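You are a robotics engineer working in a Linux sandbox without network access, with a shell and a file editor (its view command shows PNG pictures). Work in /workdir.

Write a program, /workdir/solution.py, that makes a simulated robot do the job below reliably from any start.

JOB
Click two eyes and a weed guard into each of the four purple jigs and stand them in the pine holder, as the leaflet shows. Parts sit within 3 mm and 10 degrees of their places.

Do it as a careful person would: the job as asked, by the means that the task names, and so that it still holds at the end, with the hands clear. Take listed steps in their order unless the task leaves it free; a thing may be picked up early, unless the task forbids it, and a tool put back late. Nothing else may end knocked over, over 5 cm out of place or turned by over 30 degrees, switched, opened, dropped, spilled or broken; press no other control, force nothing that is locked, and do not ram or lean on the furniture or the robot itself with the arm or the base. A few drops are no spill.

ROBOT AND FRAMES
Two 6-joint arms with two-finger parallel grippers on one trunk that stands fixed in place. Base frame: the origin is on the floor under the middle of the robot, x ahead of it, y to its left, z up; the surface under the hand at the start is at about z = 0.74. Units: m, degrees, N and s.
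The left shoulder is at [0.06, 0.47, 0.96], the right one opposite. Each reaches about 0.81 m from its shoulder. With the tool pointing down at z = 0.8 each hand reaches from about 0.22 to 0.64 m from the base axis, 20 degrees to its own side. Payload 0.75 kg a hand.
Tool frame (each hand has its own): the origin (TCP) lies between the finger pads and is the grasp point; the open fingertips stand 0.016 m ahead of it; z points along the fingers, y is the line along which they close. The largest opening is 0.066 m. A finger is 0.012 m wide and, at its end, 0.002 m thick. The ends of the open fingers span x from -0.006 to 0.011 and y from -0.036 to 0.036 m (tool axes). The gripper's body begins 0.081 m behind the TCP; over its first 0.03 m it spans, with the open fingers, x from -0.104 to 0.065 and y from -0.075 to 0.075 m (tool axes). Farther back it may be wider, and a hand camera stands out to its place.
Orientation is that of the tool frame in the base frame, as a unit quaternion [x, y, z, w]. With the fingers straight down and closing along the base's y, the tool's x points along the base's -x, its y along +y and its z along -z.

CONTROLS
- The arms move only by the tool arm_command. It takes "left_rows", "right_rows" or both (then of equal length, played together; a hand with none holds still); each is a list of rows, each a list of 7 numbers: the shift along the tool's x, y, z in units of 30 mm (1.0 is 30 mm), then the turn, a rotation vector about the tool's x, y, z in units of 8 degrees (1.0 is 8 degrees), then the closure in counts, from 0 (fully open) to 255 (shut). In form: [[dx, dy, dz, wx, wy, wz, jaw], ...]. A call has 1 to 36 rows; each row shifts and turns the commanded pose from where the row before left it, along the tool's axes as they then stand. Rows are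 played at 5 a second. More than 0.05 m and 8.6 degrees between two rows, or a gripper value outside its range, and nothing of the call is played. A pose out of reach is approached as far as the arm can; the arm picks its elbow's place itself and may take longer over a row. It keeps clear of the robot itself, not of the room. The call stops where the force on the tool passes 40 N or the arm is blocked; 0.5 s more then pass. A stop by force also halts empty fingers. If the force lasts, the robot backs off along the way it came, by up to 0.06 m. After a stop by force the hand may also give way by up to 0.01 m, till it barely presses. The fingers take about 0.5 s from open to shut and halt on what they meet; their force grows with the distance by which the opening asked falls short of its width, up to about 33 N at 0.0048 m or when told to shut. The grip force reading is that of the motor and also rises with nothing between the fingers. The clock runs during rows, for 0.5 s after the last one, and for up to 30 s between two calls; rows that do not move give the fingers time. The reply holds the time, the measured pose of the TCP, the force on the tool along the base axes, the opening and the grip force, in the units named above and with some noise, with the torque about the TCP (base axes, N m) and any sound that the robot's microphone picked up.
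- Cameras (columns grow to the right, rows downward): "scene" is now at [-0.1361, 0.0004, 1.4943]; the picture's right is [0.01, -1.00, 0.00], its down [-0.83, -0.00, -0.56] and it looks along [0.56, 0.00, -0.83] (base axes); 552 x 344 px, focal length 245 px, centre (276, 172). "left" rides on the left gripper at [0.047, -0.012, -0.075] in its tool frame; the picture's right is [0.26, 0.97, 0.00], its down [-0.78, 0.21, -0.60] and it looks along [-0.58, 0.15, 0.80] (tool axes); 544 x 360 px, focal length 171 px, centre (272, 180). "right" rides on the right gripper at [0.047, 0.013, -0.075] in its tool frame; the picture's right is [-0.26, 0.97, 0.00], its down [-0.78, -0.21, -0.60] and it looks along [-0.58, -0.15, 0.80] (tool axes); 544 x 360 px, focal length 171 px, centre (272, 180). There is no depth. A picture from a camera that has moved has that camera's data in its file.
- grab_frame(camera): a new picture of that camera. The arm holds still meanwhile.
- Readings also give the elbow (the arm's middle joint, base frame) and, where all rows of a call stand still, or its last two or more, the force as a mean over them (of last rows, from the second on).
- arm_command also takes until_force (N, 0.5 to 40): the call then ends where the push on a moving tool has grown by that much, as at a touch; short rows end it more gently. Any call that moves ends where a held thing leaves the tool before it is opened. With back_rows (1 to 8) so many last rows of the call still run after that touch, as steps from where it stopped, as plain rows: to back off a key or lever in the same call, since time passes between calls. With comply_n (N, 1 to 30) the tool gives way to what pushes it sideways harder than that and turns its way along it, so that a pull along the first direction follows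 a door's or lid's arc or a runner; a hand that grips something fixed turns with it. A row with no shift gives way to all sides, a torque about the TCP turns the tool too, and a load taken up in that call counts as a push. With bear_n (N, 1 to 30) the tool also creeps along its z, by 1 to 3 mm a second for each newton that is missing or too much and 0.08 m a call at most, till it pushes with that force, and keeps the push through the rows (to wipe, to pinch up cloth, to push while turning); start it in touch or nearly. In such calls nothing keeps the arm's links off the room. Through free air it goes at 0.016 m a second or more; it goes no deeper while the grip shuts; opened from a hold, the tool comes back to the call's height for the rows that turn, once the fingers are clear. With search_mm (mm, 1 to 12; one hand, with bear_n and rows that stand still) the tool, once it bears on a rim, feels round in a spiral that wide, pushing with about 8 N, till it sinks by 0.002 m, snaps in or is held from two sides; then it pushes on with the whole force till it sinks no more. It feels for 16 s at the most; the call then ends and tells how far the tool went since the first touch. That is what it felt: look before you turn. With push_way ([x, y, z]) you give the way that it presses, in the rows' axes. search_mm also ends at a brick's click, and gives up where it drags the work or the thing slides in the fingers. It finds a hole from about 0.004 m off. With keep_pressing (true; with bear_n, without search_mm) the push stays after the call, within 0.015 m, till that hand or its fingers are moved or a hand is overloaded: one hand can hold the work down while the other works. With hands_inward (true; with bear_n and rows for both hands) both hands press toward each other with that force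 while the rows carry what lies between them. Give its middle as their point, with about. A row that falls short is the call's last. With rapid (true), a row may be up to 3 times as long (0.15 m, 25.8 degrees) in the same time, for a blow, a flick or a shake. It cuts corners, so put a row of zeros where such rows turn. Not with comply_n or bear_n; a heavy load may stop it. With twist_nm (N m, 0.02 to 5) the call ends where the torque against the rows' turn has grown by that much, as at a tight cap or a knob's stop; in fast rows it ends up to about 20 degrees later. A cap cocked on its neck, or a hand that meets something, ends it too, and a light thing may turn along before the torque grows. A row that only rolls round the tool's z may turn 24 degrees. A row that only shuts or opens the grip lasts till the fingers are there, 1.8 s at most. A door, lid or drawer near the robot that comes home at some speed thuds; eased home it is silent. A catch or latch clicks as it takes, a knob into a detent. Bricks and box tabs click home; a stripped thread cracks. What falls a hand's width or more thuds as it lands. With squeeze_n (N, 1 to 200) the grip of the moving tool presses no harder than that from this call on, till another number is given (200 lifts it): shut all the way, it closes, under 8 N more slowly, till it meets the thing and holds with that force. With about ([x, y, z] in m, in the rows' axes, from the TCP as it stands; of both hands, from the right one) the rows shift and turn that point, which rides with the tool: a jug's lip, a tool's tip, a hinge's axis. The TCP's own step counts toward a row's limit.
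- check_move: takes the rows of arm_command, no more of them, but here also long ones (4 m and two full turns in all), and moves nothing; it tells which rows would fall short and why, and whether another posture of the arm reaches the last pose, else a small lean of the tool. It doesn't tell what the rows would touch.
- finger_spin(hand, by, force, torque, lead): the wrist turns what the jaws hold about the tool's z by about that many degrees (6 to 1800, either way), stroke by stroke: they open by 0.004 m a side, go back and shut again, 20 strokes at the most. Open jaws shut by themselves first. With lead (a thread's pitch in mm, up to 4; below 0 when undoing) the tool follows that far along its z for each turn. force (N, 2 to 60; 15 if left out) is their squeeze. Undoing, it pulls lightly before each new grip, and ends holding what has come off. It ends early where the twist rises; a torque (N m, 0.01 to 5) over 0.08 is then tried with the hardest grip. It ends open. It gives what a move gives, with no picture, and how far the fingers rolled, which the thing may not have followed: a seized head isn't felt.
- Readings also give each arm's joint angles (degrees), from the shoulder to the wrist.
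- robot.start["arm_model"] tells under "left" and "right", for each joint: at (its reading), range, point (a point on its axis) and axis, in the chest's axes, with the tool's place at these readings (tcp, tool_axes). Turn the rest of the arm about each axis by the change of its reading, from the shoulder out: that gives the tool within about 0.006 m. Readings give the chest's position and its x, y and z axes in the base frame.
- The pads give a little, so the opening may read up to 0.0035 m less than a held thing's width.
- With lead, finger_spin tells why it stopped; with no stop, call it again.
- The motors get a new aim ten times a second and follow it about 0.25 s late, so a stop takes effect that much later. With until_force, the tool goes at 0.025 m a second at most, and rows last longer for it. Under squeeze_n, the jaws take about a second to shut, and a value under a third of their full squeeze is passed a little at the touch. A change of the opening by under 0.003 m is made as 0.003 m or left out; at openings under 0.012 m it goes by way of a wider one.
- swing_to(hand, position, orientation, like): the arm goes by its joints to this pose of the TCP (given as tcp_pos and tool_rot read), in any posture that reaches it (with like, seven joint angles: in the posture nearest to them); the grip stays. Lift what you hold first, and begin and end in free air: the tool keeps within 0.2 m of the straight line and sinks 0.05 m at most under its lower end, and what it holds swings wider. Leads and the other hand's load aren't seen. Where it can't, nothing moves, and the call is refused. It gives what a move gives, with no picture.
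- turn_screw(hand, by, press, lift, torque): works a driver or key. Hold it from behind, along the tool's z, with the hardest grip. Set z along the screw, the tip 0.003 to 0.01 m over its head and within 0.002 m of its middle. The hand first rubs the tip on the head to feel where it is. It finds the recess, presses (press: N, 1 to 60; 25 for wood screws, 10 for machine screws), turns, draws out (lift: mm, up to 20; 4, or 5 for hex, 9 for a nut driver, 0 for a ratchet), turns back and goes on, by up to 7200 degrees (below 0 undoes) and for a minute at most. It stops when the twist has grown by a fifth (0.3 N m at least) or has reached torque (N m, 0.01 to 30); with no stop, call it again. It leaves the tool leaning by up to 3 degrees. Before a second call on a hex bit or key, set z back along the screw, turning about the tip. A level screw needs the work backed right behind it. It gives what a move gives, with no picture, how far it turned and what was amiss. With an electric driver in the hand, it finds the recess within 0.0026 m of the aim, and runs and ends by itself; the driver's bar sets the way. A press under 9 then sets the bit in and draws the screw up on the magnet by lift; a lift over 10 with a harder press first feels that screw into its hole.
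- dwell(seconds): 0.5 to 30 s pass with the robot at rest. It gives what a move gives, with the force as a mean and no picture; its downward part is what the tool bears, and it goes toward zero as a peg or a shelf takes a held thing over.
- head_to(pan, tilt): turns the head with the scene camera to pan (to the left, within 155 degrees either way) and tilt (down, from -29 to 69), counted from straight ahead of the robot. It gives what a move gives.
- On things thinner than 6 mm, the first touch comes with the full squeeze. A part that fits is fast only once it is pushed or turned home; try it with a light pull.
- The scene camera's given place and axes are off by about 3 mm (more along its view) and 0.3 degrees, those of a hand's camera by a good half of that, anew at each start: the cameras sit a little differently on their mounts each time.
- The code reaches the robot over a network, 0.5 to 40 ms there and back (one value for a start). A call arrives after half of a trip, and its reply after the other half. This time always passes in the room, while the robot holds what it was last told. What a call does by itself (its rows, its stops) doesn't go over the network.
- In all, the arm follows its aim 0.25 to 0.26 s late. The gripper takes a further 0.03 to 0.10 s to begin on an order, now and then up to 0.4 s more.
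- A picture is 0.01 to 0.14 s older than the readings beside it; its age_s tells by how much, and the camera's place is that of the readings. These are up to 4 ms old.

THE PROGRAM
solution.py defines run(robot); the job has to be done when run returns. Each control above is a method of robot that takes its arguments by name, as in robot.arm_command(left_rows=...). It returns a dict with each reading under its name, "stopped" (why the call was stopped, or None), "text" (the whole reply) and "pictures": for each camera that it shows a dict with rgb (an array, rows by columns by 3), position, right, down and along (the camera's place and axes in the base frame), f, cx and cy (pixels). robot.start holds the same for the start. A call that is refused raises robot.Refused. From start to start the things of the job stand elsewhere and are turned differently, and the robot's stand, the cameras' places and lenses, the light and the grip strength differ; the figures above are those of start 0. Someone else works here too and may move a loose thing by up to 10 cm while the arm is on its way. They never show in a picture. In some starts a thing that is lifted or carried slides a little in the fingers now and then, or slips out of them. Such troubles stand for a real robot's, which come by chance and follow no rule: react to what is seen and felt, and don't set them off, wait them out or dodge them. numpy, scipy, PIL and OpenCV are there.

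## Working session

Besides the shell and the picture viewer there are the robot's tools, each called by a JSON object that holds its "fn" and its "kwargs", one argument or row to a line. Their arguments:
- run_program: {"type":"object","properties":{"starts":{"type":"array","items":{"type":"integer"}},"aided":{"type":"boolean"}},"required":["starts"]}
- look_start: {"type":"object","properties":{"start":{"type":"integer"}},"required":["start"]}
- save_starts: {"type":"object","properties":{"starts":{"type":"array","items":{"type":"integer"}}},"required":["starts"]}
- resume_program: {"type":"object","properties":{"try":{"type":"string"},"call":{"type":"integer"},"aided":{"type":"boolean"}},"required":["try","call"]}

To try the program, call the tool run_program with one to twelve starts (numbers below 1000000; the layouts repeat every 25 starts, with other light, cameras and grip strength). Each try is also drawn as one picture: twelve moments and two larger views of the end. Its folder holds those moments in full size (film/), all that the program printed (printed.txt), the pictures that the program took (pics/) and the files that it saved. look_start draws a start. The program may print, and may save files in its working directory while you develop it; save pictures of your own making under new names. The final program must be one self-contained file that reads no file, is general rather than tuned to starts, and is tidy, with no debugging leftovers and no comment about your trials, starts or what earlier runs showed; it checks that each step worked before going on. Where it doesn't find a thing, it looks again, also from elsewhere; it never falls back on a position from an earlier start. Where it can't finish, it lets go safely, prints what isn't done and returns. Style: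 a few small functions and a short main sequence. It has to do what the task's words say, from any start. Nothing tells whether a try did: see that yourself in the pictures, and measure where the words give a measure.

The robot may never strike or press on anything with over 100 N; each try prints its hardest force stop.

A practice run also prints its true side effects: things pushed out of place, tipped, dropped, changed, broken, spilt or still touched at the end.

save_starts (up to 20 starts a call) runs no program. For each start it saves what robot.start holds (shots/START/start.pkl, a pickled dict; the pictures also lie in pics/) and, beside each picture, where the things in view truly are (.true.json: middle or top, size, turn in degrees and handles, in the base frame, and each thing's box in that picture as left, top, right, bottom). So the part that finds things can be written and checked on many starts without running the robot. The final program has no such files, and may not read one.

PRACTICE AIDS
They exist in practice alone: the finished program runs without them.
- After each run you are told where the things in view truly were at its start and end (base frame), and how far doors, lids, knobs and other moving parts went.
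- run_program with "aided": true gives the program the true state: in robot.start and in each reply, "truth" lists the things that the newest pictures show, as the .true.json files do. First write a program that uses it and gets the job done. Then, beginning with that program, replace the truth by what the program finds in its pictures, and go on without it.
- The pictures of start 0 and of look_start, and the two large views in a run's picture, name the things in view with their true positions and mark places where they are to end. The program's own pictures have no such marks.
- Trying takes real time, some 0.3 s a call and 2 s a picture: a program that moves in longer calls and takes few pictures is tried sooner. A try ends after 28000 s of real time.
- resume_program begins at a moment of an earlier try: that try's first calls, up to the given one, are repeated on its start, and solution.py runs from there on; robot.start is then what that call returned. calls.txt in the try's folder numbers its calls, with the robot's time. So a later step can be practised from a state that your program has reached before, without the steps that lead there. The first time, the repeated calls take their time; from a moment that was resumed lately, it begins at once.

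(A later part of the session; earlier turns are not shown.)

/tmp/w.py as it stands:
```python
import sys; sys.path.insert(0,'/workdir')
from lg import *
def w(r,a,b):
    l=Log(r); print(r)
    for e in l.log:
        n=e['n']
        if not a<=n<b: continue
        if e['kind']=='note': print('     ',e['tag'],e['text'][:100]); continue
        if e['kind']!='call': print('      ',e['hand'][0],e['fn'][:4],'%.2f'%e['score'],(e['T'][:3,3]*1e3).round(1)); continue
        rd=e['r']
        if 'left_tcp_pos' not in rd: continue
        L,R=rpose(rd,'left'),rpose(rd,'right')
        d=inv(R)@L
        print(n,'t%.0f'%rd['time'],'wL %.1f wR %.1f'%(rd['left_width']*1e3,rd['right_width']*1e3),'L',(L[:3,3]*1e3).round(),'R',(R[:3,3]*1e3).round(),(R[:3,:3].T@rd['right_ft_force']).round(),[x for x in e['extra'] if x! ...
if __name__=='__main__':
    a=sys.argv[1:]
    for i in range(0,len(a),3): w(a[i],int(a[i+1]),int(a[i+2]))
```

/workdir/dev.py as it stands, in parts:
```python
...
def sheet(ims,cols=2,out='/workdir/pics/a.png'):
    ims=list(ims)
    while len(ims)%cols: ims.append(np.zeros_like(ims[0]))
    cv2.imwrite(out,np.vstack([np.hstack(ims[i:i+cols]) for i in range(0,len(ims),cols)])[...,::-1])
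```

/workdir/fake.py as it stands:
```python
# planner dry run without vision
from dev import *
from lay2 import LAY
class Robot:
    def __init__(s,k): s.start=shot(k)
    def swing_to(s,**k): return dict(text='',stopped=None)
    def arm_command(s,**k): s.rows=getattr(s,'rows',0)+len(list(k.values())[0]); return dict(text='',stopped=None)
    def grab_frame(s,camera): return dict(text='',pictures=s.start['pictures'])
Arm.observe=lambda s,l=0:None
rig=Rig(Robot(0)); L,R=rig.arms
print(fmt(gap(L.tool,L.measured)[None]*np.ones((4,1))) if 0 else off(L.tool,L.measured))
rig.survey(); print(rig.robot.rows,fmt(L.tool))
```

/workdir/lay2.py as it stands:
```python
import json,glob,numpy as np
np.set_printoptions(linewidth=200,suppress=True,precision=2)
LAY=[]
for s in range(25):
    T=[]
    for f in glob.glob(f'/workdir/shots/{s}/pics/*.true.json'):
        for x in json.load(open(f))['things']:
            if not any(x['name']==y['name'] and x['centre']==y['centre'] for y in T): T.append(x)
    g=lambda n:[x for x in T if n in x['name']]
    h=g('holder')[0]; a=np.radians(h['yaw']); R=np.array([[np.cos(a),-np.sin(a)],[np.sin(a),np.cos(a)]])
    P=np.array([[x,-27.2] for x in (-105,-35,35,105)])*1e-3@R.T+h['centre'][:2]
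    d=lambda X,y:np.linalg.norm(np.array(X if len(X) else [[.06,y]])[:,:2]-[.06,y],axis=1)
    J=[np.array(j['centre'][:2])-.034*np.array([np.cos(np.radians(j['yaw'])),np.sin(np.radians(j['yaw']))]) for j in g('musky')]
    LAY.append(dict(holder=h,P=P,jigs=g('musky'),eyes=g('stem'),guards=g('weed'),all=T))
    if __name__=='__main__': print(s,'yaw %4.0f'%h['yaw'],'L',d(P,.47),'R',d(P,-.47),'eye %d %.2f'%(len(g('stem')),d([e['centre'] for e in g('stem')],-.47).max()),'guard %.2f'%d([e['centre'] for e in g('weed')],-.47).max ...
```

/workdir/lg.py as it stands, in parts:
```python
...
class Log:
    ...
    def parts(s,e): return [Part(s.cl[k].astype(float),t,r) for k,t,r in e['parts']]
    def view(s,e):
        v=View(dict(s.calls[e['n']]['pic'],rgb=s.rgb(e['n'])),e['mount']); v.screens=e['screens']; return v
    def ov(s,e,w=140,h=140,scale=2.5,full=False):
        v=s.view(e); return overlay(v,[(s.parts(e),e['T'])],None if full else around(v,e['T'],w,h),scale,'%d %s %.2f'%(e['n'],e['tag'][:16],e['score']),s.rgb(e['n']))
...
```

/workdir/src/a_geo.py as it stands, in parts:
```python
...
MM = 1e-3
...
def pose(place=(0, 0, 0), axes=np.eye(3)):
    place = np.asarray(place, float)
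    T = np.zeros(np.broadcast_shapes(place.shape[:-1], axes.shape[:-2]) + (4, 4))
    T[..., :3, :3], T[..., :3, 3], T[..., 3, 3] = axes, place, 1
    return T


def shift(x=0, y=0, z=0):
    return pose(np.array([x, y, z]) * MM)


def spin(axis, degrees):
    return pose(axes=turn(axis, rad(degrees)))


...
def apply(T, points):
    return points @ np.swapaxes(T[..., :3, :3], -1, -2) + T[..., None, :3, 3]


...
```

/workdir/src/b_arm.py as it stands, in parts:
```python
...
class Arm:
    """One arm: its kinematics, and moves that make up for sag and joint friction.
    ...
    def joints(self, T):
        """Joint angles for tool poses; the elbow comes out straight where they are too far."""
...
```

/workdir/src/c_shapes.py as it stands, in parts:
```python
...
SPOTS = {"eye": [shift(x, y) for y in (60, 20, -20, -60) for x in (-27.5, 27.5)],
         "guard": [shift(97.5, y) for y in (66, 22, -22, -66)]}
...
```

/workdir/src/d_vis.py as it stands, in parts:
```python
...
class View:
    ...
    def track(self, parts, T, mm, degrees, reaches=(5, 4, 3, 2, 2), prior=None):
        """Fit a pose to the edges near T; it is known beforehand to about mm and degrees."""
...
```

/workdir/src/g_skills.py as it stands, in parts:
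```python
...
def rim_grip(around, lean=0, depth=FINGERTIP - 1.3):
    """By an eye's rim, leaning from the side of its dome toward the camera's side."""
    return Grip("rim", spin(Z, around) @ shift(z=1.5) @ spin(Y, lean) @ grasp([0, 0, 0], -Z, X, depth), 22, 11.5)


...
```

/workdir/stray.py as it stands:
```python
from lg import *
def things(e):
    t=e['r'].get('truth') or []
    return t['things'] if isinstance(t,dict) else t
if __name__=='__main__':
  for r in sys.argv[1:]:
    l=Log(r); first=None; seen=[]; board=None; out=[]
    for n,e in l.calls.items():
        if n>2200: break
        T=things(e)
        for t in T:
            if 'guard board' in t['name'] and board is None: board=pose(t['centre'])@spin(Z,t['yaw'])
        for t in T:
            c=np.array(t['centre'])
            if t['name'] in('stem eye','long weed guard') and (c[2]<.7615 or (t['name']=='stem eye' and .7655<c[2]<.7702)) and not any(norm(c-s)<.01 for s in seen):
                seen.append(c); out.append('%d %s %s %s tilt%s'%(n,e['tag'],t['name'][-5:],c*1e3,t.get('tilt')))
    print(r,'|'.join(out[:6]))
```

```bash
cd /workdir && python - <<'E'
from lg import *
for r,a,b in (('55',72,112),('62',360,384),('72',1144,1175)):
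    l=Log('030_start'+r); print(r)
    for e in l.log:
        if a<=e['n']<=b:
            if e['kind']=='note': print(e['n'],e['text'][:100])
            elif e['kind']!='call' and e['fn']!='<genexpr>': print(e['n'],'   ',e['fn'][:4],'%.2f'%e['score'],(e['T'][:3,3]*1e3).round(1),np.degrees(Arm.joints(type('A',(),dict(shoulder=np.array([.06,.47 if e['hand']=='left' else -.47,.96]))),e['tool'])).round())
E
```

```text
55
72     leav 0.74 [ 6.8  3.9 70.1] [ 29.  46.  81. 120.  67.  13.]
72 fitted 0.74 0.07 heard: snap
72 begin
74 way 14 -0.09 0.95
76     insp 0.87 [ 4.4 -0.5  6.3] [-41.  49.  56. -39.  39.   1.]
78     find 0.85 [29.7  0.9 85.4] [28. 30. 75. 45. 49. -3.]
80     upda 0.81 [26.8 -0.8 57.7] [28. 38. 66. 45. 55.  9.]
80 align [ 2.5 -2.2  0.6] [-3.7 -0.2 -1.6]
82     upda 0.93 [30.  -1.2 30.9] [30. 43. 59. 39. 56. 17.]
82 align [-2.7  3.6  3.6] [7.  3.4 2.3]
84     upda 0.78 [26.2  1.9 32.2] [29. 39. 70. 51. 47.  2.]
84 align [ 4.6 -3.1 -1. ] [-2.6 -3.  -0.6]
86     upda 0.91 [30.6 -0.3 31.3] [29. 42. 62. 45. 54.  9.]
86 align [-2.   1.7  1.6] [3.2 1.1 0.6]
88     upda 0.84 [28.7  1.1 33.5] [28. 40. 67. 51. 51.  3.]
88 align [ 1.6 -3.  -1.9] [-3.6 -1.8 -0.4]
90     upda 0.93 [30.3  0.3 32. ] [29. 42. 61. 45. 55. 10.]
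90 align [-2.3  1.4  1.5] [3.5 2.1 0.4]
92     upda 0.76 [28.3  0.9 32.7] [28. 40. 67. 51. 50.  3.]
92 align [ 2.1 -2.1 -1.3] [-2.6 -2.1 -0.5]
95     upda 0.87 [30.4 -1.  18.1] [29. 44. 60. 46. 54.  9.]
95 align [-2.   1.5  1.6] [2.7 2.4 0.6]
98     upda 0.73 [28.5 -0.7 18.7] [29. 42. 66. 51. 49.  3.]
98 align [ 0.7  0.1 -0.4] [-3.2  0.1 -1. ]
101     upda 0.83 [29.5  0.5 17. ] [30. 42. 63. 46. 50.  9.]
101 align [-0.3  0.1  1.3] [ 3.2 -0.   0.8]
104     upda 0.70 [27.2  1.8 17.7] [29. 42. 66. 51. 49.  3.]
104     upda 0.76 [27.1  1.9 17.8] [29. 42. 66. 51. 49.  3.]
104 align [ 2.  -2.5  0.7] [-2.4 -0.1 -0.2]
107     upda 0.85 [30.2  0.1 18.9] [30. 42. 63. 46. 50.  8.]
107 align [-1.   0.5 -0.5] [2.5 0.  0.4]
110     upda 0.73 [26.6  3.5 16.7] [29. 42. 65. 51. 49.  3.]
110 align [ 2.8 -4.1  1.5] [-2.4 -0.7 -0.3]
110 EXC Trouble('the hand does not get to its mark')
111 way 19 -0.06 0.94
62
360     leav 0.83 [ 2.5  3.1 68.9] [ 31.  31. 102. 116.  67.  50.]
360 fitted 0.83 0.05 heard: snap
360 begin
362 way 20 -0.08 0.98
364     insp 0.88 [ 4.5 -0.5  6.9] [-43.  44.  60. -26.  53. -20.]
366     find 0.81 [17.9  2.2 76.1] [ 27.  33.  83.  66.  55. -14.]
368     upda 0.71 [30.4  2.1 59.6] [28. 37. 77. 61. 54. -3.]
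368 align [-0.8 -1.7 -1.5] [ 0.1 -0.4 -0.7]
370     upda 0.86 [31.4 -0.  29.7] [31. 40. 74. 62. 52. -2.]
370 align [-4.4  2.4  5.3] [7.3 4.4 2.2]
373     upda 0.83 [25.9 -1.1 30.2] [ 30.  37.  84.  78.  47. -20.]
373 align [4.4 0.9 1.2] [-0.4 -2.1  0.1]
376     upda 0.70 [27.6  1.8 31.1] [ 29.  39.  81.  75.  50. -17.]
376 align [ 2.4 -3.7  0.7] [-5.1 -1.6 -1.7]
378     upda 0.80 [30.9  1.1 34. ] [30. 39. 76. 65. 52. -5.]
378 align [-1.5 -2.7 -1.8] [-4.3 -0.5 -1.8]
380     upda 0.64 [30.8  1.6 32.5] [31. 40. 73. 57. 53.  4.]
380     upda 0.88 [31.1  1.7 32. ] [31. 40. 73. 57. 53.  4.]
380 align [-4.6  1.7  3.3] [10.8  5.2  4.1]
382     upda 0.84 [26.7 -4.2 30. ] [ 30.  37.  85.  80.  47. -22.]
382 align [3.5 4.4 1.5] [-0.1 -1.9 -0.5]
382 EXC Trouble('the hand does not get to its mark')
383 way 17 0.01 0.94
72
1144     leav 0.78 [ 2.8 -2.1 70.3] [28. 29. 89. 86. 53.  3.]
1144 fitted 0.78 0.04 heard: snap
1144 begin
1145 way 16 -0.09 0.96
1147     insp 0.73 [ 4.4 -0.6  6.2] [-42.  36.  74. -23.  37.   8.]
1149     find 0.91 [27.8  9.2 94.1] [45. 27. 76.  5. 41. 65.]
1151     upda 0.81 [31.9  1.3 57.2] [48. 32. 73. -3. 36. 75.]
1151 align [-2.8  0.5  0.8] [0.3 0.2 0.4]
1154     upda 0.76 [29.6  1.6 32.8] [48. 36. 70. -4. 36. 75.]
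1154     upda 0.59 [30.1  1.9 31.5] [48. 36. 70. -4. 36. 75.]
1154 align [-0.2  0.3 -1. ] [ 0.5 -0.2  0.2]
1157     upda 0.81 [29.9  3.8 15.9] [48. 39. 68. -4. 36. 75.]
1157 align [-0.5 -2.5  1.8] [ 0.3 -0.1  0.9]
1160     upda 0.00 [31.7 -0.3 18.6] [48. 39. 67. -4. 36. 75.]
1160     upda 0.00 [31.7 -0.3 18.6] [48. 39. 67. -4. 36. 75.]
1161     find 0.61 [36.3  0.4 11.4] [48. 39. 67. -4. 36. 75.]
1161 align [-6.3  0.2  4.3] [-10.9  -3.6  -2. ]
1164     upda 0.19 [37.5  8.8 13.1] [48. 46. 51. -4. 57. 76.]
1164     upda 0.00 [38.2 10.3  9.2] [48. 46. 51. -4. 57. 76.]
1165     find 0.46 [36.  12.   7.6] [48. 46. 51. -4. 57. 76.]
1165 align [-6.6 -6.3  5.8] [-5.2 -8.5 -7.8]
1168     upda 0.00 [28.7  1.6 12.9] [46. 57. 28.  5. 76. 79.]
1168     upda 0.00 [28.7  1.6 12.9] [46. 57. 28.  5. 76. 79.]
1169     find 0.00 [28.7  1.6 12.9] [46. 57. 28.  5. 76. 79.]
1169 EXC Trouble('a thing is not where it was expected')
1170 way 15 -0.03 0.94
1173 begin
1174 way 17 -0.06 0.95
```

```bash
cd /workdir && python - <<'E'
from lg import *
l=Log('030_start72')
es=[[e for e in l.looks if e['n']==n][0] for n in (1154,1157,1160,1161,1164,1168)]
sheet([l.ov(e,220,170,2) for e in es],3)
E
python /tmp/w.py 030_start72 1153 1173 | grep -v '^     ' | cut -c1-170
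```

```text
030_start72
1153 t1564 wL 22.4 wR 21.5 L [485.  19. 906.] R [494.  -4. 925.] [-0. -0. -0.] []
1155 t1565 wL 22.4 wR 21.5 L [486.  20. 905.] R [501.   1. 910.] [-1.  2.  2.] []
1156 t1566 wL 22.4 wR 21.5 L [486.  20. 906.] R [501.   1. 911.] [ 3. -9. -3.] []
1158 t1568 wL 22.4 wR 21.5 L [486.  20. 906.] R [502.   1. 915.] [  3. -12.  -6.] []
1159 t1569 wL 22.4 wR 21.5 L [486.  20. 906.] R [503.   2. 916.] [  3. -12.  -6.] []
1162 t1571 wL 22.4 wR 22.4 L [488.  21. 906.] R [502.  -3. 912.] [-7.  6.  5.] []
1163 t1572 wL 22.4 wR 22.4 L [488.  21. 907.] R [502.  -3. 912.] [-8. 13.  9.] []
1166 t1574 wL 22.4 wR 21.8 L [489.  20. 911.] R [498.   2. 920.] [  5. -32.   1.] []
1167 t1575 wL 22.4 wR 21.5 L [487.  19. 911.] R [499.   6. 915.] [-6. 25.  4.] []
1170 t1577 wL 22.4 wR 22.1 L [482.  14. 911.] R [492.  -2. 920.] [  4. -29.   1.] ['stopped in row 5 (right hand): the force on the tool passed its limit at 40 N (the rea
1171 t1581 wL 22.4 wR 21.5 L [527. 473. 944.] R [493.  -0. 920.] [ 0. -1. -0.] []
1172 t1588 wL 22.4 wR 21.5 L [527. 473. 944.] R [ 525. -472.  956.] [-10.  -0.  -2.] []
```

View /workdir/pics/a.png

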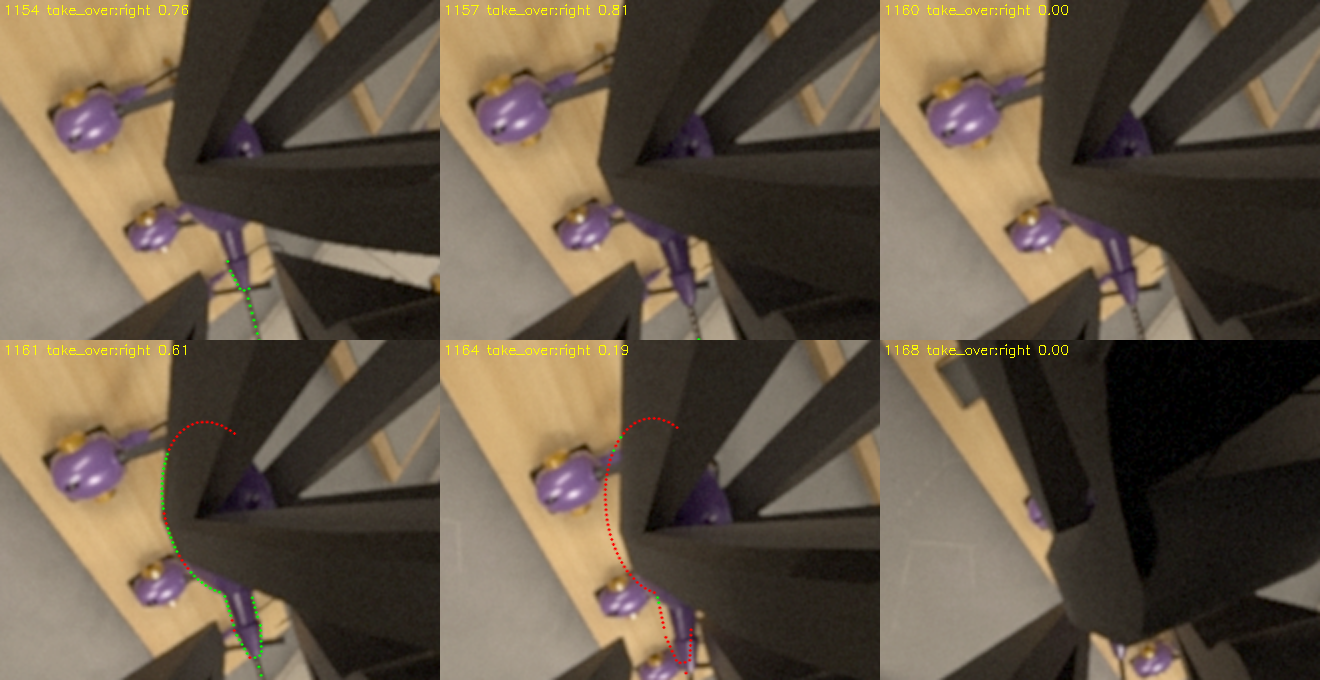

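```bash
cd /workdir && python - <<'E'
from lg import *
for d in sorted(glob.glob('runs/02[789]_*')+glob.glob('runs/030_*')):
    l=Log(os.path.basename(d)); prev=None
    for e in l.looks:
        if e['fn'] in('update','find'):
            if e['fn']=='find' and prev and prev['fn']=='update' and prev['score']<.5 and e['n']==prev['n']+1: print(d[5:],e['n'],e['tag'],'%.2f->%.2f'%(prev['score'],e['score']))
            prev=e
l=Log('030_start55')
for e in l.looks:
    if 170<=e['n']<=222 and e['fn']!='inspect': print(e['n'],e['fn'][:4],'%.2f'%e['score'],(e['T'][:3,3]*1e3).round(1),np.degrees(Arm.joints(type('A',(),dict(shoulder=np.array([.06,-.47,.96]))),e['tool'])).round())
E
cat > /tmp/r.py <<'E'
import sys; sys.path.insert(0,'/workdir')
from fake import *
print(LAY[0].keys())
for s,lay in enumerate(LAY):
    b=lay['board']; B=pose([*b['centre'][:2],.764])@spin(Z,b['yaw']+90)@shift(-37.5)
    w=[]
    for lean in (0,-10,10):
        w.append(max(min(np.degrees(R.joints(B@sp@rim_grip(y,lean).pose))[1] for y in (0,180)) for sp in SPOTS['eye']))
    print(s,np.round(w),end='; ')
E
python /tmp/r.py
```

```text
027_start25 258 take_over:right 0.40->0.83
027_start25 693 take_over:right 0.39->0.82
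027_start25 914 take_over:right 0.27->0.86
027_start26 948 take_over:left 0.38->0.65
027_start26 2464 take_over:right 0.10->0.69
027_start26 2499 take_over:left 0.35->0.61
027_start26 4324 take_over:left 0.40->0.41
027_start26 4518 take_over:right 0.37->0.57
027_start26 6460 take_over:right 0.38->0.70
027_start26 10473 take_over:right 0.19->0.65
(np.float64(1.3877787807814457e-14), np.float64(6.4542396777493055e-15))
36 [525.7 470.  945. ] [  0. 175.   0.]
dict_keys(['holder', 'P', 'jigs', 'eyes', 'guards', 'all'])Traceback (most recent call last):
  File "<stdin>", line 3, in <module>
  File "/workdir/lg.py", line 7, in __init__
    s.log,s.cl=pickle.load(open(s.dir+'/log.pkl','rb'))
                           ~~~~^^^^^^^^^^^^^^^^^^^^^^^
FileNotFoundError: [Errno 2] No such file or directory: '/workdir/runs/027_start31/log.pkl'
Traceback (most recent call last):
  File "/tmp/r.py", line 5, in <module>
    b=lay['board']; B=pose([*b['centre'][:2],.764])@spin(Z,b['yaw']+90)@shift(-37.5)
      ~~~^^^^^^^^^
KeyError: 'board'
```

```bash
cd /workdir && python - <<'E'
from lg import *
for d in sorted(glob.glob('runs/02[89]_*')+glob.glob('runs/030_*')):
    try: l=Log(os.path.basename(d))
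    except Exception: continue
    prev=None
    for e in l.looks:
        if e['fn'] in('update','find'):
            if e['fn']=='find' and prev and prev['fn']=='update' and prev['score']<.5 and e['n']==prev['n']+1: print(d[5:],e['n'],e['tag'],'%.2f->%.2f'%(prev['score'],e['score']))
            prev=e
l=Log('030_start55')
for e in l.looks:
    if 170<=e['n']<=222 and e['fn']!='inspect': print(e['n'],e['fn'][:4],'%.2f'%e['score'],(e['T'][:3,3]*1e3).round(1),np.degrees(Arm.joints(type('A',(),dict(shoulder=np.array([.06,-.47,.96]))),e['tool'])).round())
from lay2 import LAY
print(LAY[5]['P'])
E
sed -i "s/b=lay\['board'\];.*/B=lay['P'] if not isinstance(lay['P'],dict) else pose([*lay['P']['centre'][:2],.764])@spin(Z,lay['P']['yaw']+90)@shift(-37.5)/; s/^print(LAY.*//" /tmp/r.py; python /tmp/r.py
```

```text
028_start47 299 stand:right 0.37->0.49
028_start47 1778 fit:right,guard 0.26->0.22
028_start60 677 fit:right,guard 0.15->0.16
028_start72 915 take_over:left 0.34->0.35
029_start55 1182 take_over:right 0.29->0.86
029_start55 1240 fit:right,left eye 0.21->0.80
029_start55 1343 fit:right,left eye 0.18->0.68
029_start55 1362 fit:right,left eye 0.41->0.55
029_start55 1379 fit:right,left eye 0.25->0.24
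029_start55 1390 fit:right,left eye 0.16->0.15
029_start55 1401 fit:right,left eye 0.12->0.35
029_start55 1412 fit:right,left eye 0.08->0.19
029_start55 1424 fit:right,left eye 0.29->0.24
029_start55 1436 fit:right,left eye 0.21->0.28
029_start55 1447 fit:right,left eye 0.22->0.22
029_start55 1458 fit:right,left eye 0.25->0.18
029_start55 1472 fit:right,left eye 0.17->0.27
029_start55 1483 fit:right,left eye 0.10->0.23
029_start55 1494 fit:right,left eye 0.14->0.42
030_start55 1204 take_over:right 0.37->0.76
030_start56 829 fetch_stray:left,eye 0.38->0.40
030_start56 912 fetch_stray:left,eye 0.31->0.33
030_start71 1781 fit:right,guard 0.39->0.75
030_start72 1161 take_over:right 0.00->0.61
030_start72 1165 take_over:right 0.00->0.46
030_start72 1169 take_over:right 0.00->0.00
174 find 0.88 [ 6.5 -3.7 86.1] [36. 59. 32.  0. 88. 21.]
176 upda 0.89 [-0.7 -0.1 55.1] [35. 64. 29.  4. 90. 25.]
179 upda 0.90 [ 2.1 -1.1 28. ] [35. 67. 28.  4. 88. 25.]
182 upda 0.90 [ 5.1  0.6 33.3] [34. 68. 26.  4. 89. 24.]
185 upda 0.90 [ 6.4 -1.3 35.5] [34. 67. 27.  4. 88. 24.]
188 upda 0.91 [ 2.3 -0.5 29. ] [34. 68. 26.  4. 89. 25.]
193 find 0.87 [ 6.1 -4.4 84. ] [37. 60. 32.  0. 88. 20.]
195 upda 0.90 [-0.4 -1.3 51.1] [35. 65. 29.  4. 89. 25.]
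197 upda 0.89 [ 2.  -0.1 29.9] [34. 67. 28.  4. 88. 25.]
199 upda 0.87 [ 3.1 -0.6 15.7] [34. 68. 28.  4. 86. 25.]
202 upda 0.89 [ 3.5  0.7 15.9] [34. 69. 28.  4. 87. 24.]
207 find 0.90 [ 6.2 -6.  85.2] [36. 57. 36.  0. 86. 20.]
209 upda 0.88 [ 0.6 -0.6 54.2] [34. 62. 32.  4. 88. 24.]
212 upda 0.89 [ 1.6 -1.9 31. ] [34. 65. 33.  4. 85. 24.]
215 upda 0.88 [ 3.7  0.  31.5] [34. 65. 32.  4. 86. 23.]
218 upda 0.87 [ 3.6 -0.5 15.8] [34. 66. 33.  4. 83. 23.]
[[0.68 0.13]
 [0.61 0.11]
 [0.54 0.1 ]
 [0.47 0.09]]
(np.float64(1.3877787807814457e-14), np.float64(6.4542396777493055e-15))
36 [525.7 470.  945. ] [  0. 175.   0.]Traceback (most recent call last):
  File "/tmp/r.py", line 8, in <module>
    w.append(max(min(np.degrees(R.joints(B@sp@rim_grip(y,lean).pose))[1] for y in (0,180)) for sp in SPOTS['eye']))
             ~~~^^^^^^^^^^^^^^^^^^^^^^^^^^^^^^^^^^^^^^^^^^^^^^^^^^^^^^^^^^^^^^^^^^^^^^^^^^^^^^^^^^^^^^^^^^^^^^^^^^
  File "/tmp/r.py", line 8, in <genexpr>
    w.append(max(min(np.degrees(R.joints(B@sp@rim_grip(y,lean).pose))[1] for y in (0,180)) for sp in SPOTS['eye']))
                 ~~~^^^^^^^^^^^^^^^^^^^^^^^^^^^^^^^^^^^^^^^^^^^^^^^^^^^^^^^^^^^^^^^^^^^^^^
  File "/tmp/r.py", line 8, in <genexpr>
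    w.append(max(min(np.degrees(R.joints(B@sp@rim_grip(y,lean).pose))[1] for y in (0,180)) for sp in SPOTS['eye']))
                                         ~^~~
ValueError: matmul: Input operand 1 has a mismatch in its core dimension 0, with gufunc signature (n?,k),(k,m?)->(n?,m?) (size 4 is different from 2)
```

```bash
cd /workdir && python - <<'E'
from lg import *
from stray import things
l=Log('030_start56')
def tr(n): return [(np.round(np.array(t['centre'])*1e3).astype(int).tolist(),t.get('tilt'),t['yaw']) for t in things(l.calls[n]) if t['name']=='stem eye' and t['centre'][1]>-.05 and t['centre'][2]<.8]
ims=[]
for e in l.looks:
    if e['fn']=='find' and 'stray' in e['tag']:
        T=e['tool']@e['T']
        print(e['n'],'%.2f'%e['score'],(T[:3,3]*1e3).round(),'tilt %.0f'%np.degrees(np.arccos(T[2,2])),'L %.0f'%np.degrees(np.arccos(-e['T'][2,2])),'hand %.0f'%np.degrees(np.arccos(-e['tool'][2,2])),tr(e['n']))
E
```

```text
97 0.77 [489. 114. 738.] tilt 179 L 162 hand 19 [([489, 113, 745], 180, 178.0)]
101 0.79 [494. 118. 739.] tilt 179 L 151 hand 29 [([489, 113, 745], 180, 178.0)]
137 0.77 [500. 225. 739.] tilt 179 L 168 hand 12 []
141 0.79 [504. 229. 741.] tilt 177 L 150 hand 30 []
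171 0.77 [511. 226. 739.] tilt 180 L 163 hand 17 []
175 0.79 [515. 231. 742.] tilt 177 L 152 hand 30 []
202 0.81 [509. 228. 741.] tilt 179 L 164 hand 17 []
206 0.79 [515. 232. 740.] tilt 177 L 150 hand 29 []
246 0.77 [516.  59. 738.] tilt 179 L 157 hand 23 [([515, 59, 745], 180, 132.0)]
249 0.78 [515.  58. 738.] tilt 179 L 151 hand 30 [([515, 59, 745], 180, 132.0)]
287 0.71 [519. 118. 741.] tilt 55 L 71 hand 17 [([519, 116, 744], 49, 35.0)]
290 0.74 [521. 119. 742.] tilt 56 L 51 hand 16 [([519, 116, 744], 49, 35.0)]
326 0.83 [506.  33. 738.] tilt 51 L 32 hand 21 [([505, 30, 744], 49, 25.0)]
329 0.77 [510.  22. 735.] tilt 44 L 3 hand 41 [([505, 30, 744], 49, 25.0)]
366 0.77 [488.  95. 737.] tilt 178 L 166 hand 13 []
369 0.79 [487.  93. 740.] tilt 178 L 150 hand 28 []
407 0.77 [523. 187. 739.] tilt 179 L 164 hand 17 []
411 0.79 [528. 191. 741.] tilt 178 L 150 hand 30 []
447 0.77 [505.  82. 736.] tilt 180 L 160 hand 20 [([505, 80, 745], 180, -139.0)]
450 0.79 [505.  80. 740.] tilt 178 L 152 hand 30 [([505, 80, 745], 180, -139.0)]
486 0.77 [508.  33. 739.] tilt 179 L 160 hand 20 []
489 0.78 [507.  32. 740.] tilt 178 L 150 hand 31 []
528 0.77 [509.  94. 737.] tilt 177 L 167 hand 16 [([508, 92, 745], 180, 153.0)]
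531 0.79 [507.  92. 742.] tilt 176 L 151 hand 33 [([508, 92, 745], 180, 153.0)]
567 0.77 [514. 168. 739.] tilt 179 L 168 hand 12 []
571 0.79 [517. 170. 739.] tilt 178 L 151 hand 30 []
600 0.78 [513. 168. 738.] tilt 179 L 167 hand 13 []
604 0.79 [517. 170. 739.] tilt 179 L 150 hand 29 []
640 0.83 [506.  97. 737.] tilt 51 L 32 hand 19 [([506, 96, 744], 49, 22.0)]
643 0.77 [509.  90. 739.] tilt 45 L 4 hand 42 [([506, 96, 744], 49, 22.0)]
679 0.43 [514.  32. 726.] tilt 179 L 157 hand 23 [([513, 34, 744], 49, 156.0)]
685 0.66 [515.  33. 732.] tilt 50 L 77 hand 28 [([513, 34, 744], 49, 156.0)]
688 0.74 [514.  36. 742.] tilt 56 L 76 hand 21 [([513, 34, 744], 49, 156.0)]
721 0.62 [533. 134. 732.] tilt 178 L 163 hand 18 [([532, 134, 744], 49, 142.0)]
725 0.76 [537. 136. 737.] tilt 179 L 151 hand 29 [([532, 134, 744], 49, 142.0)]
752 0.77 [532. 137. 737.] tilt 55 L 70 hand 16 [([532, 135, 744], 49, 157.0)]
756 0.71 [535. 137. 737.] tilt 55 L 50 hand 15 [([532, 135, 744], 49, 157.0)]
793 0.73 [508. 102. 737.] tilt 178 L 162 hand 17 [([508, 101, 744], 49, 112.0)]
796 0.45 [507.  97. 723.] tilt 178 L 150 hand 29 [([508, 101, 744], 49, 112.0)]
821 0.73 [509. 103. 737.] tilt 177 L 162 hand 16 [([508, 101, 744], 49, 112.0)]
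824 0.50 [510.  74. 731.] tilt 165 L 124 hand 47 [([508, 101, 744], 49, 112.0)]
829 0.40 [508.  75. 730.] tilt 155 L 134 hand 48 [([508, 101, 744], 49, 112.0)]
853 0.83 [510. 101. 745.] tilt 48 L 16 hand 40 [([508, 101, 744], 49, 112.0)]
903 0.71 [508. 102. 739.] tilt 176 L 160 hand 16 [([508, 101, 744], 49, 112.0)]
906 0.55 [509.  79. 730.] tilt 173 L 126 hand 46 [([508, 101, 744], 49, 112.0)]
912 0.33 [515.  56. 731.] tilt 155 L 124 hand 50 [([508, 101, 744], 49, 112.0)]
917 0.59 [509.  98. 730.] tilt 179 L 158 hand 22 [([508, 101, 744], 49, 112.0)]
920 0.43 [505.  95. 727.] tilt 178 L 151 hand 30 [([508, 101, 744], 49, 112.0)]
954 0.83 [511. 102. 744.] tilt 47 L 27 hand 43 [([508, 101, 744], 49, 112.0)]
988 0.79 [508. 104. 743.] tilt 53 L 55 hand 16 [([508, 101, 744], 49, 112.0)]
992 0.84 [512. 106. 743.] tilt 54 L 20 hand 34 [([508, 101, 744], 49, 112.0)]
1019 0.71 [508. 102. 740.] tilt 53 L 66 hand 21 [([508, 101, 744], 49, 112.0)]
1023 0.83 [510. 106. 743.] tilt 55 L 31 hand 23 [([508, 101, 744], 49, 112.0)]
```

```bash
cd /workdir && python - <<'E'
from lg import *
for r,a,b in (('56',992,1015),('56',1023,1046),('56',571,596),('71',1176,1202),('71',1288,1311)):
    l=Log('030_start'+r); print(r,a)
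    for e in l.looks:
        if a<=e['n']<=b and e['fn']=='update':
            al=[x['text'] for x in l.log if x['kind']=='note' and x['n']==e['n'] and 'align' in x['text']]
            T=e['tool']; tips=apply(T,np.array([[8.7,11,16.2],[-1.3,11,15.3],[8.7,-11,16.2],[-1.3,-11,15.3]])*MM)
            P=T@e['T']
            print(e['n'],'%.2f'%e['score'],(e['T'][:3,3]*1e3).round(1),'eye',(P[:3,3]*1e3).round(1),'tips above eye',((tips[:,2]-P[2,3])*1e3).round(1),np.round(l.calls[e['n']-1]['r'][e['hand']+'_ft_force']))
from stray import things
l=Log('030_start71')
for n in (1172,1206,1244,1284,1317): print(n,[(t['centre'],t.get('tilt')) for t in things(l.calls[n]) if t['name']=='stem eye' and t['centre'][2]<.76])
E
```

```text
56 992
994 0.86 [ 2.2 -0.3 53.5] eye [510.7 105.1 743.2] tips above eye [35.8 31.1 33.3 28.6] [ 1. -2. -0.]
996 0.82 [ 2.8  1.6 28.3] eye [511.1 104.5 742. ] tips above eye [14.3  9.6 12.   7.2] [-2.  1. -0.]
999 0.73 [ 1.8 -2.2 19.4] eye [511.9 104.5 740.4] tips above eye [8.  3.2 5.5 0.8] [-7.  6.  6.]
1002 0.71 [ 1.8 -2.6 19.5] eye [512.1 104.6 740.3] tips above eye [8.1 3.3 5.5 0.7] [-4.  4.  8.]
1002 0.74 [ 1.  -2.6 20.7] eye [512.1 104.4 738.8] tips above eye [9.5 4.8 7.  2.2] [-4.  4.  8.]
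1005 0.76 [ 1.6 -2.6 19.6] eye [512.1 104.5 740. ] tips above eye [8.3 3.6 5.8 1. ] [-7.  6.  9.]
1008 0.68 [ 1.6 -2.7 19.6] eye [512.1 104.5 740.1] tips above eye [8.4 3.6 5.7 1. ] [ 3. -8. 10.]
1008 0.74 [ 1.4 -2.9 19.6] eye [511.8 104.5 739.9] tips above eye [8.5 3.7 5.9 1.1] [ 3. -8. 10.]
1011 0.73 [ 1.6 -2.7 19.5] eye [512.1 104.5 740.3] tips above eye [8.4 3.6 5.6 0.8] [-12.  11.  10.]
1014 0.68 [ 1.7 -2.9 19.3] eye [512.  104.5 740.3] tips above eye [8.  3.3 5.4 0.8] [-11.   8.  12.]
1014 0.71 [ 1.5 -3.1 19.2] eye [511.7 104.6 740.2] tips above eye [8.1 3.4 5.5 0.8] [-11.   8.  12.]
56 1023
1025 0.81 [ 3.4  0.5 55.9] eye [511.  104.7 741.3] tips above eye [39.3 36.1 37.  33.7] [ 1. -0.  0.]
1027 0.79 [ 3.   0.4 28.2] eye [510.8 104.2 741.1] tips above eye [14.4 11.1 12.   8.7] [ 0.  0. -1.]
1030 0.83 [ 2.3 -2.2 18.9] eye [510.8 103.9 740. ] tips above eye [6.5 3.4 4.  0.9] [-7.  7.  3.]
1033 0.78 [ 2.3 -2.3 19.1] eye [511.  103.9 739.7] tips above eye [6.7 3.6 4.1 0.9] [-6.  4.  6.]
1036 0.76 [ 2.5 -2.6 18.8] eye [511.1 104.  740.1] tips above eye [6.5 3.4 3.7 0.6] [ 0. -1.  6.]
1039 0.73 [ 2.9 -2.6 18.2] eye [510.8 104.2 740.4] tips above eye [5.7 2.5 3.2 0. ] [-3.  2.  8.]
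1042 0.76 [ 2.9 -2.7 18.2] eye [510.9 104.3 740.5] tips above eye [ 5.8  2.6  3.2 -0. ] [ 2. -4.  8.]
1045 0.83 [ 2.6 -2.5 18.3] eye [510.7 104.3 740.4] tips above eye [5.8 2.6 3.3 0.2] [-6.  5.  7.]
56 571
573 0.81 [ 5.5  1.7 51.7] eye [516.7 169.9 739.6] tips above eye [31.8 27.3 32.2 27.8] [-2.  4. -0.]
575 0.81 [ 5.5  0.1 22.5] eye [515.5 169.2 743.3] tips above eye [6.8 2.4 7.3 2.9] [-1.  3. -0.]
577 0.81 [ 4.9 -0.9 26.6] eye [515.6 169.5 742.8] tips above eye [10.6  6.2 11.   6.6] [ 6. -7. -3.]
580 0.79 [ 1.8 -2.2 13.8] eye [515.5 169.6 744.1] tips above eye [ 1.4 -3.1  1.7 -2.8] [ 0. -1.  1.]
583 0.70 [ 2.4 -0.1 14.5] eye [515.9 169.4 743.9] tips above eye [ 1.7 -2.8  2.  -2.5] [-3.  4.  2.]
586 0.78 [ 2.5 -0.2 15.3] eye [516.1 169.4 743.1] tips above eye [ 2.4 -2.1  2.7 -1.9] [-4.  4.  3.]
589 0.81 [ 2.2 -0.9 15.3] eye [516.2 169.5 743. ] tips above eye [ 2.6 -2.   2.8 -1.7] [-7.  6.  5.]
592 0.72 [ 1.6 -2.1 15.3] eye [516.1 169.6 742.7] tips above eye [ 2.9 -1.7  3.1 -1.5] [ 1. -4.  4.]
595 0.75 [ 1.6 -2.1 15.2] eye [516.1 169.5 742.6] tips above eye [ 2.8 -1.7  3.  -1.5] [-3. -1.  5.]
71 1176
1178 0.81 [ 6.  -0.6 53.7] eye [482.5 -48.5 738.5] tips above eye [33.8 29.9 34.7 30.8] [-1. -1. -2.]
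1180 0.83 [ 6.3 -1.3 25.2] eye [482.7 -47.9 740.5] tips above eye [8.6 4.6 9.4 5.5] [-0. -2. -1.]
1183 0.83 [ 3.6  1.  26.9] eye [482.1 -47.9 740.7] tips above eye [11.4  7.5 12.3  8.4] [ 7. 11. -2.]
1186 0.84 [ 2.6  3.2 17.5] eye [482.5 -47.6 741. ] tips above eye [ 3.7 -0.3  4.8  0.8] [4. 9. 5.]
1189 0.84 [ 2.6  3.2 17.7] eye [482.7 -47.6 740.9] tips above eye [ 3.8 -0.2  5.   1. ] [-4. -5.  7.]
1192 0.81 [ 2.2  4.4 16.8] eye [482.6 -47.9 741.5] tips above eye [ 3.3 -0.7  4.4  0.4] [-3. -0.  6.]
1195 0.83 [ 2.2  3.7 17. ] eye [482.9 -47.7 741.5] tips above eye [ 3.4 -0.7  4.7  0.6] [-0.  2.  8.]
1198 0.83 [ 2.1  3.7 16.8] eye [482.7 -47.6 741.4] tips above eye [ 3.3 -0.7  4.4  0.4] [-2.  2. 10.]
1201 0.83 [ 2.   3.5 17.2] eye [482.9 -47.6 741.3] tips above eye [ 3.7 -0.4  4.9  0.9] [-6. -8.  7.]
71 1288
1289 0.78 [ 2.4 -2.3 56.9] eye [ 451.  -410.7  744. ] tips above eye [40.2 37.1 39.6 36.5] [ 1.  1. -2.]
1291 0.75 [ 1.4 -0.9 29.2] eye [ 451.3 -411.9  741. ] tips above eye [15.2 12.  14.6 11.5] [ 5.  1. -1.]
1293 0.78 [ 5.7  0.2 28.1] eye [ 451.2 -412.   740.8] tips above eye [12.4  9.3 11.8  8.7] [-4. -1.  0.]
1296 0.63 [ 3.6 -1.6 19.6] eye [ 451.6 -412.2  741.2] tips above eye [5.6 2.5 4.8 1.7] [-5. -2.  8.]
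1296 0.61 [ 4.  -1.5 18.9] eye [ 451.6 -412.1  742. ] tips above eye [4.8 1.7 4.  1. ] [-5. -2.  8.]
1299 0.61 [ 3.6 -1.6 19.6] eye [ 451.7 -412.3  741.3] tips above eye [5.6 2.6 4.7 1.7] [-5. -1.  8.]
1299 0.71 [ 3.8 -1.9 19.3] eye [ 451.4 -412.4  741.6] tips above eye [5.3 2.2 4.4 1.4] [-5. -1.  8.]
1302 0.68 [ 3.9 -1.8 19.5] eye [ 451.6 -412.2  741.3] tips above eye [5.2 2.1 4.7 1.5] [-6. -2. 14.]
1305 0.68 [ 4.  -1.8 19.3] eye [ 451.6 -412.2  741.6] tips above eye [5.1 2.  4.4 1.3] [-2. -2. 14.]
1308 0.63 [ 3.9 -1.5 19.5] eye [ 451.7 -412.1  741.6] tips above eye [5.4 2.3 4.5 1.4] [-10.  -1.  13.]
1308 0.61 [ 4.3 -1.5 18.7] eye [ 451.7 -412.1  742.5] tips above eye [4.5 1.4 3.6 0.5] [-10.  -1.  13.]
1172 [([0.48, -0.043, 0.745], 180)]
1206 [([0.481, -0.047, 0.745], 180)]
1244 []
1284 [([0.45, -0.413, 0.744], 49)]
1317 [([0.45, -0.413, 0.744], 49)]
```

```bash
cd /workdir && python - <<'E'
from lg import *
from stray import things
l=Log('030_start71'); print([t for t in things(l.calls[1172]) if t['name']=='stem eye'][0])
for r in ('47','60','72','55','61','62','71','56'):
    l=Log('030_start'+r); o={'fetch':[],'fit':[]}
    for e in l.looks:
        if e['fn']=='inspect' and e['hand']=='right' and 'eye' in e['tag'] and e['tag'][:3] in('fit','fet') and 'stray' not in e['tag'] and len(e['parts'])==3 and abs(e['T0'][2,3]-.0163)<.002:
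            v=l.view(e); s=v.track(l.parts(e),e['T0'],5,1,(3,2,2,2))
            o['fetch' if e['tag'][1]=='e' else 'fit'].append([(s.pose-e['T0'])[2,3]*1e3,s.score])
    print(r,{k:(np.median(v,0).round(2),np.std(v,0)[0].round(1),len(v)) for k,v in o.items()})
l=Log('030_start56'); ims=[]
for n in (999,1030,580):
    e=[e for e in l.looks if e['n']==n][0]; ims.append(l.ov(e,70,60,6))
l=Log('030_start71')
for n in (1186,1299,1172):
    e=[e for e in l.looks if e['n']==n][0]; ims.append(l.ov(e,70,60,6))
sheet(ims,3)
E
```

```text
{'name': 'stem eye', 'centre': [0.612, -0.012, 0.771], 'size': [0.013, 0.013, 0.011], 'yaw': 67.0, 'tilt': 90, 'foot_top_z': [0.764, 0.779]}
47 {'fetch': (array([-1.8,  0.8]), np.float64(0.8), 8), 'fit': (array([0.3, 0.8]), np.float64(0.8), 70)}
60 {'fetch': (array([-0.8,  0.8]), np.float64(0.4), 8), 'fit': (array([0.2, 0.8]), np.float64(0.8), 53)}
72 {'fetch': (array([0.1, 0.7]), np.float64(0.6), 8), 'fit': (array([1.3, 0.7]), np.float64(1.5), 82)}
55 {'fetch': (array([-0.2,  0.7]), np.float64(1.3), 8), 'fit': (array([2.2, 0.8]), np.float64(0.9), 61)}
61 {'fetch': (array([-0.5,  0.8]), np.float64(0.3), 8), 'fit': (array([0.9, 0.8]), np.float64(0.9), 52)}
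62 {'fetch': (array([-1.2,  0.8]), np.float64(0.3), 8), 'fit': (array([1.2, 0.8]), np.float64(1.5), 49)}
71 {'fetch': (array([0.6, 0.7]), np.float64(0.9), 10), 'fit': (array([2.1, 0.8]), np.float64(1.3), 57)}
56 {'fetch': (array([-0.5,  0.8]), np.float64(0.2), 9), 'fit': (array([0.1, 0.8]), np.float64(1.0), 46)}
```

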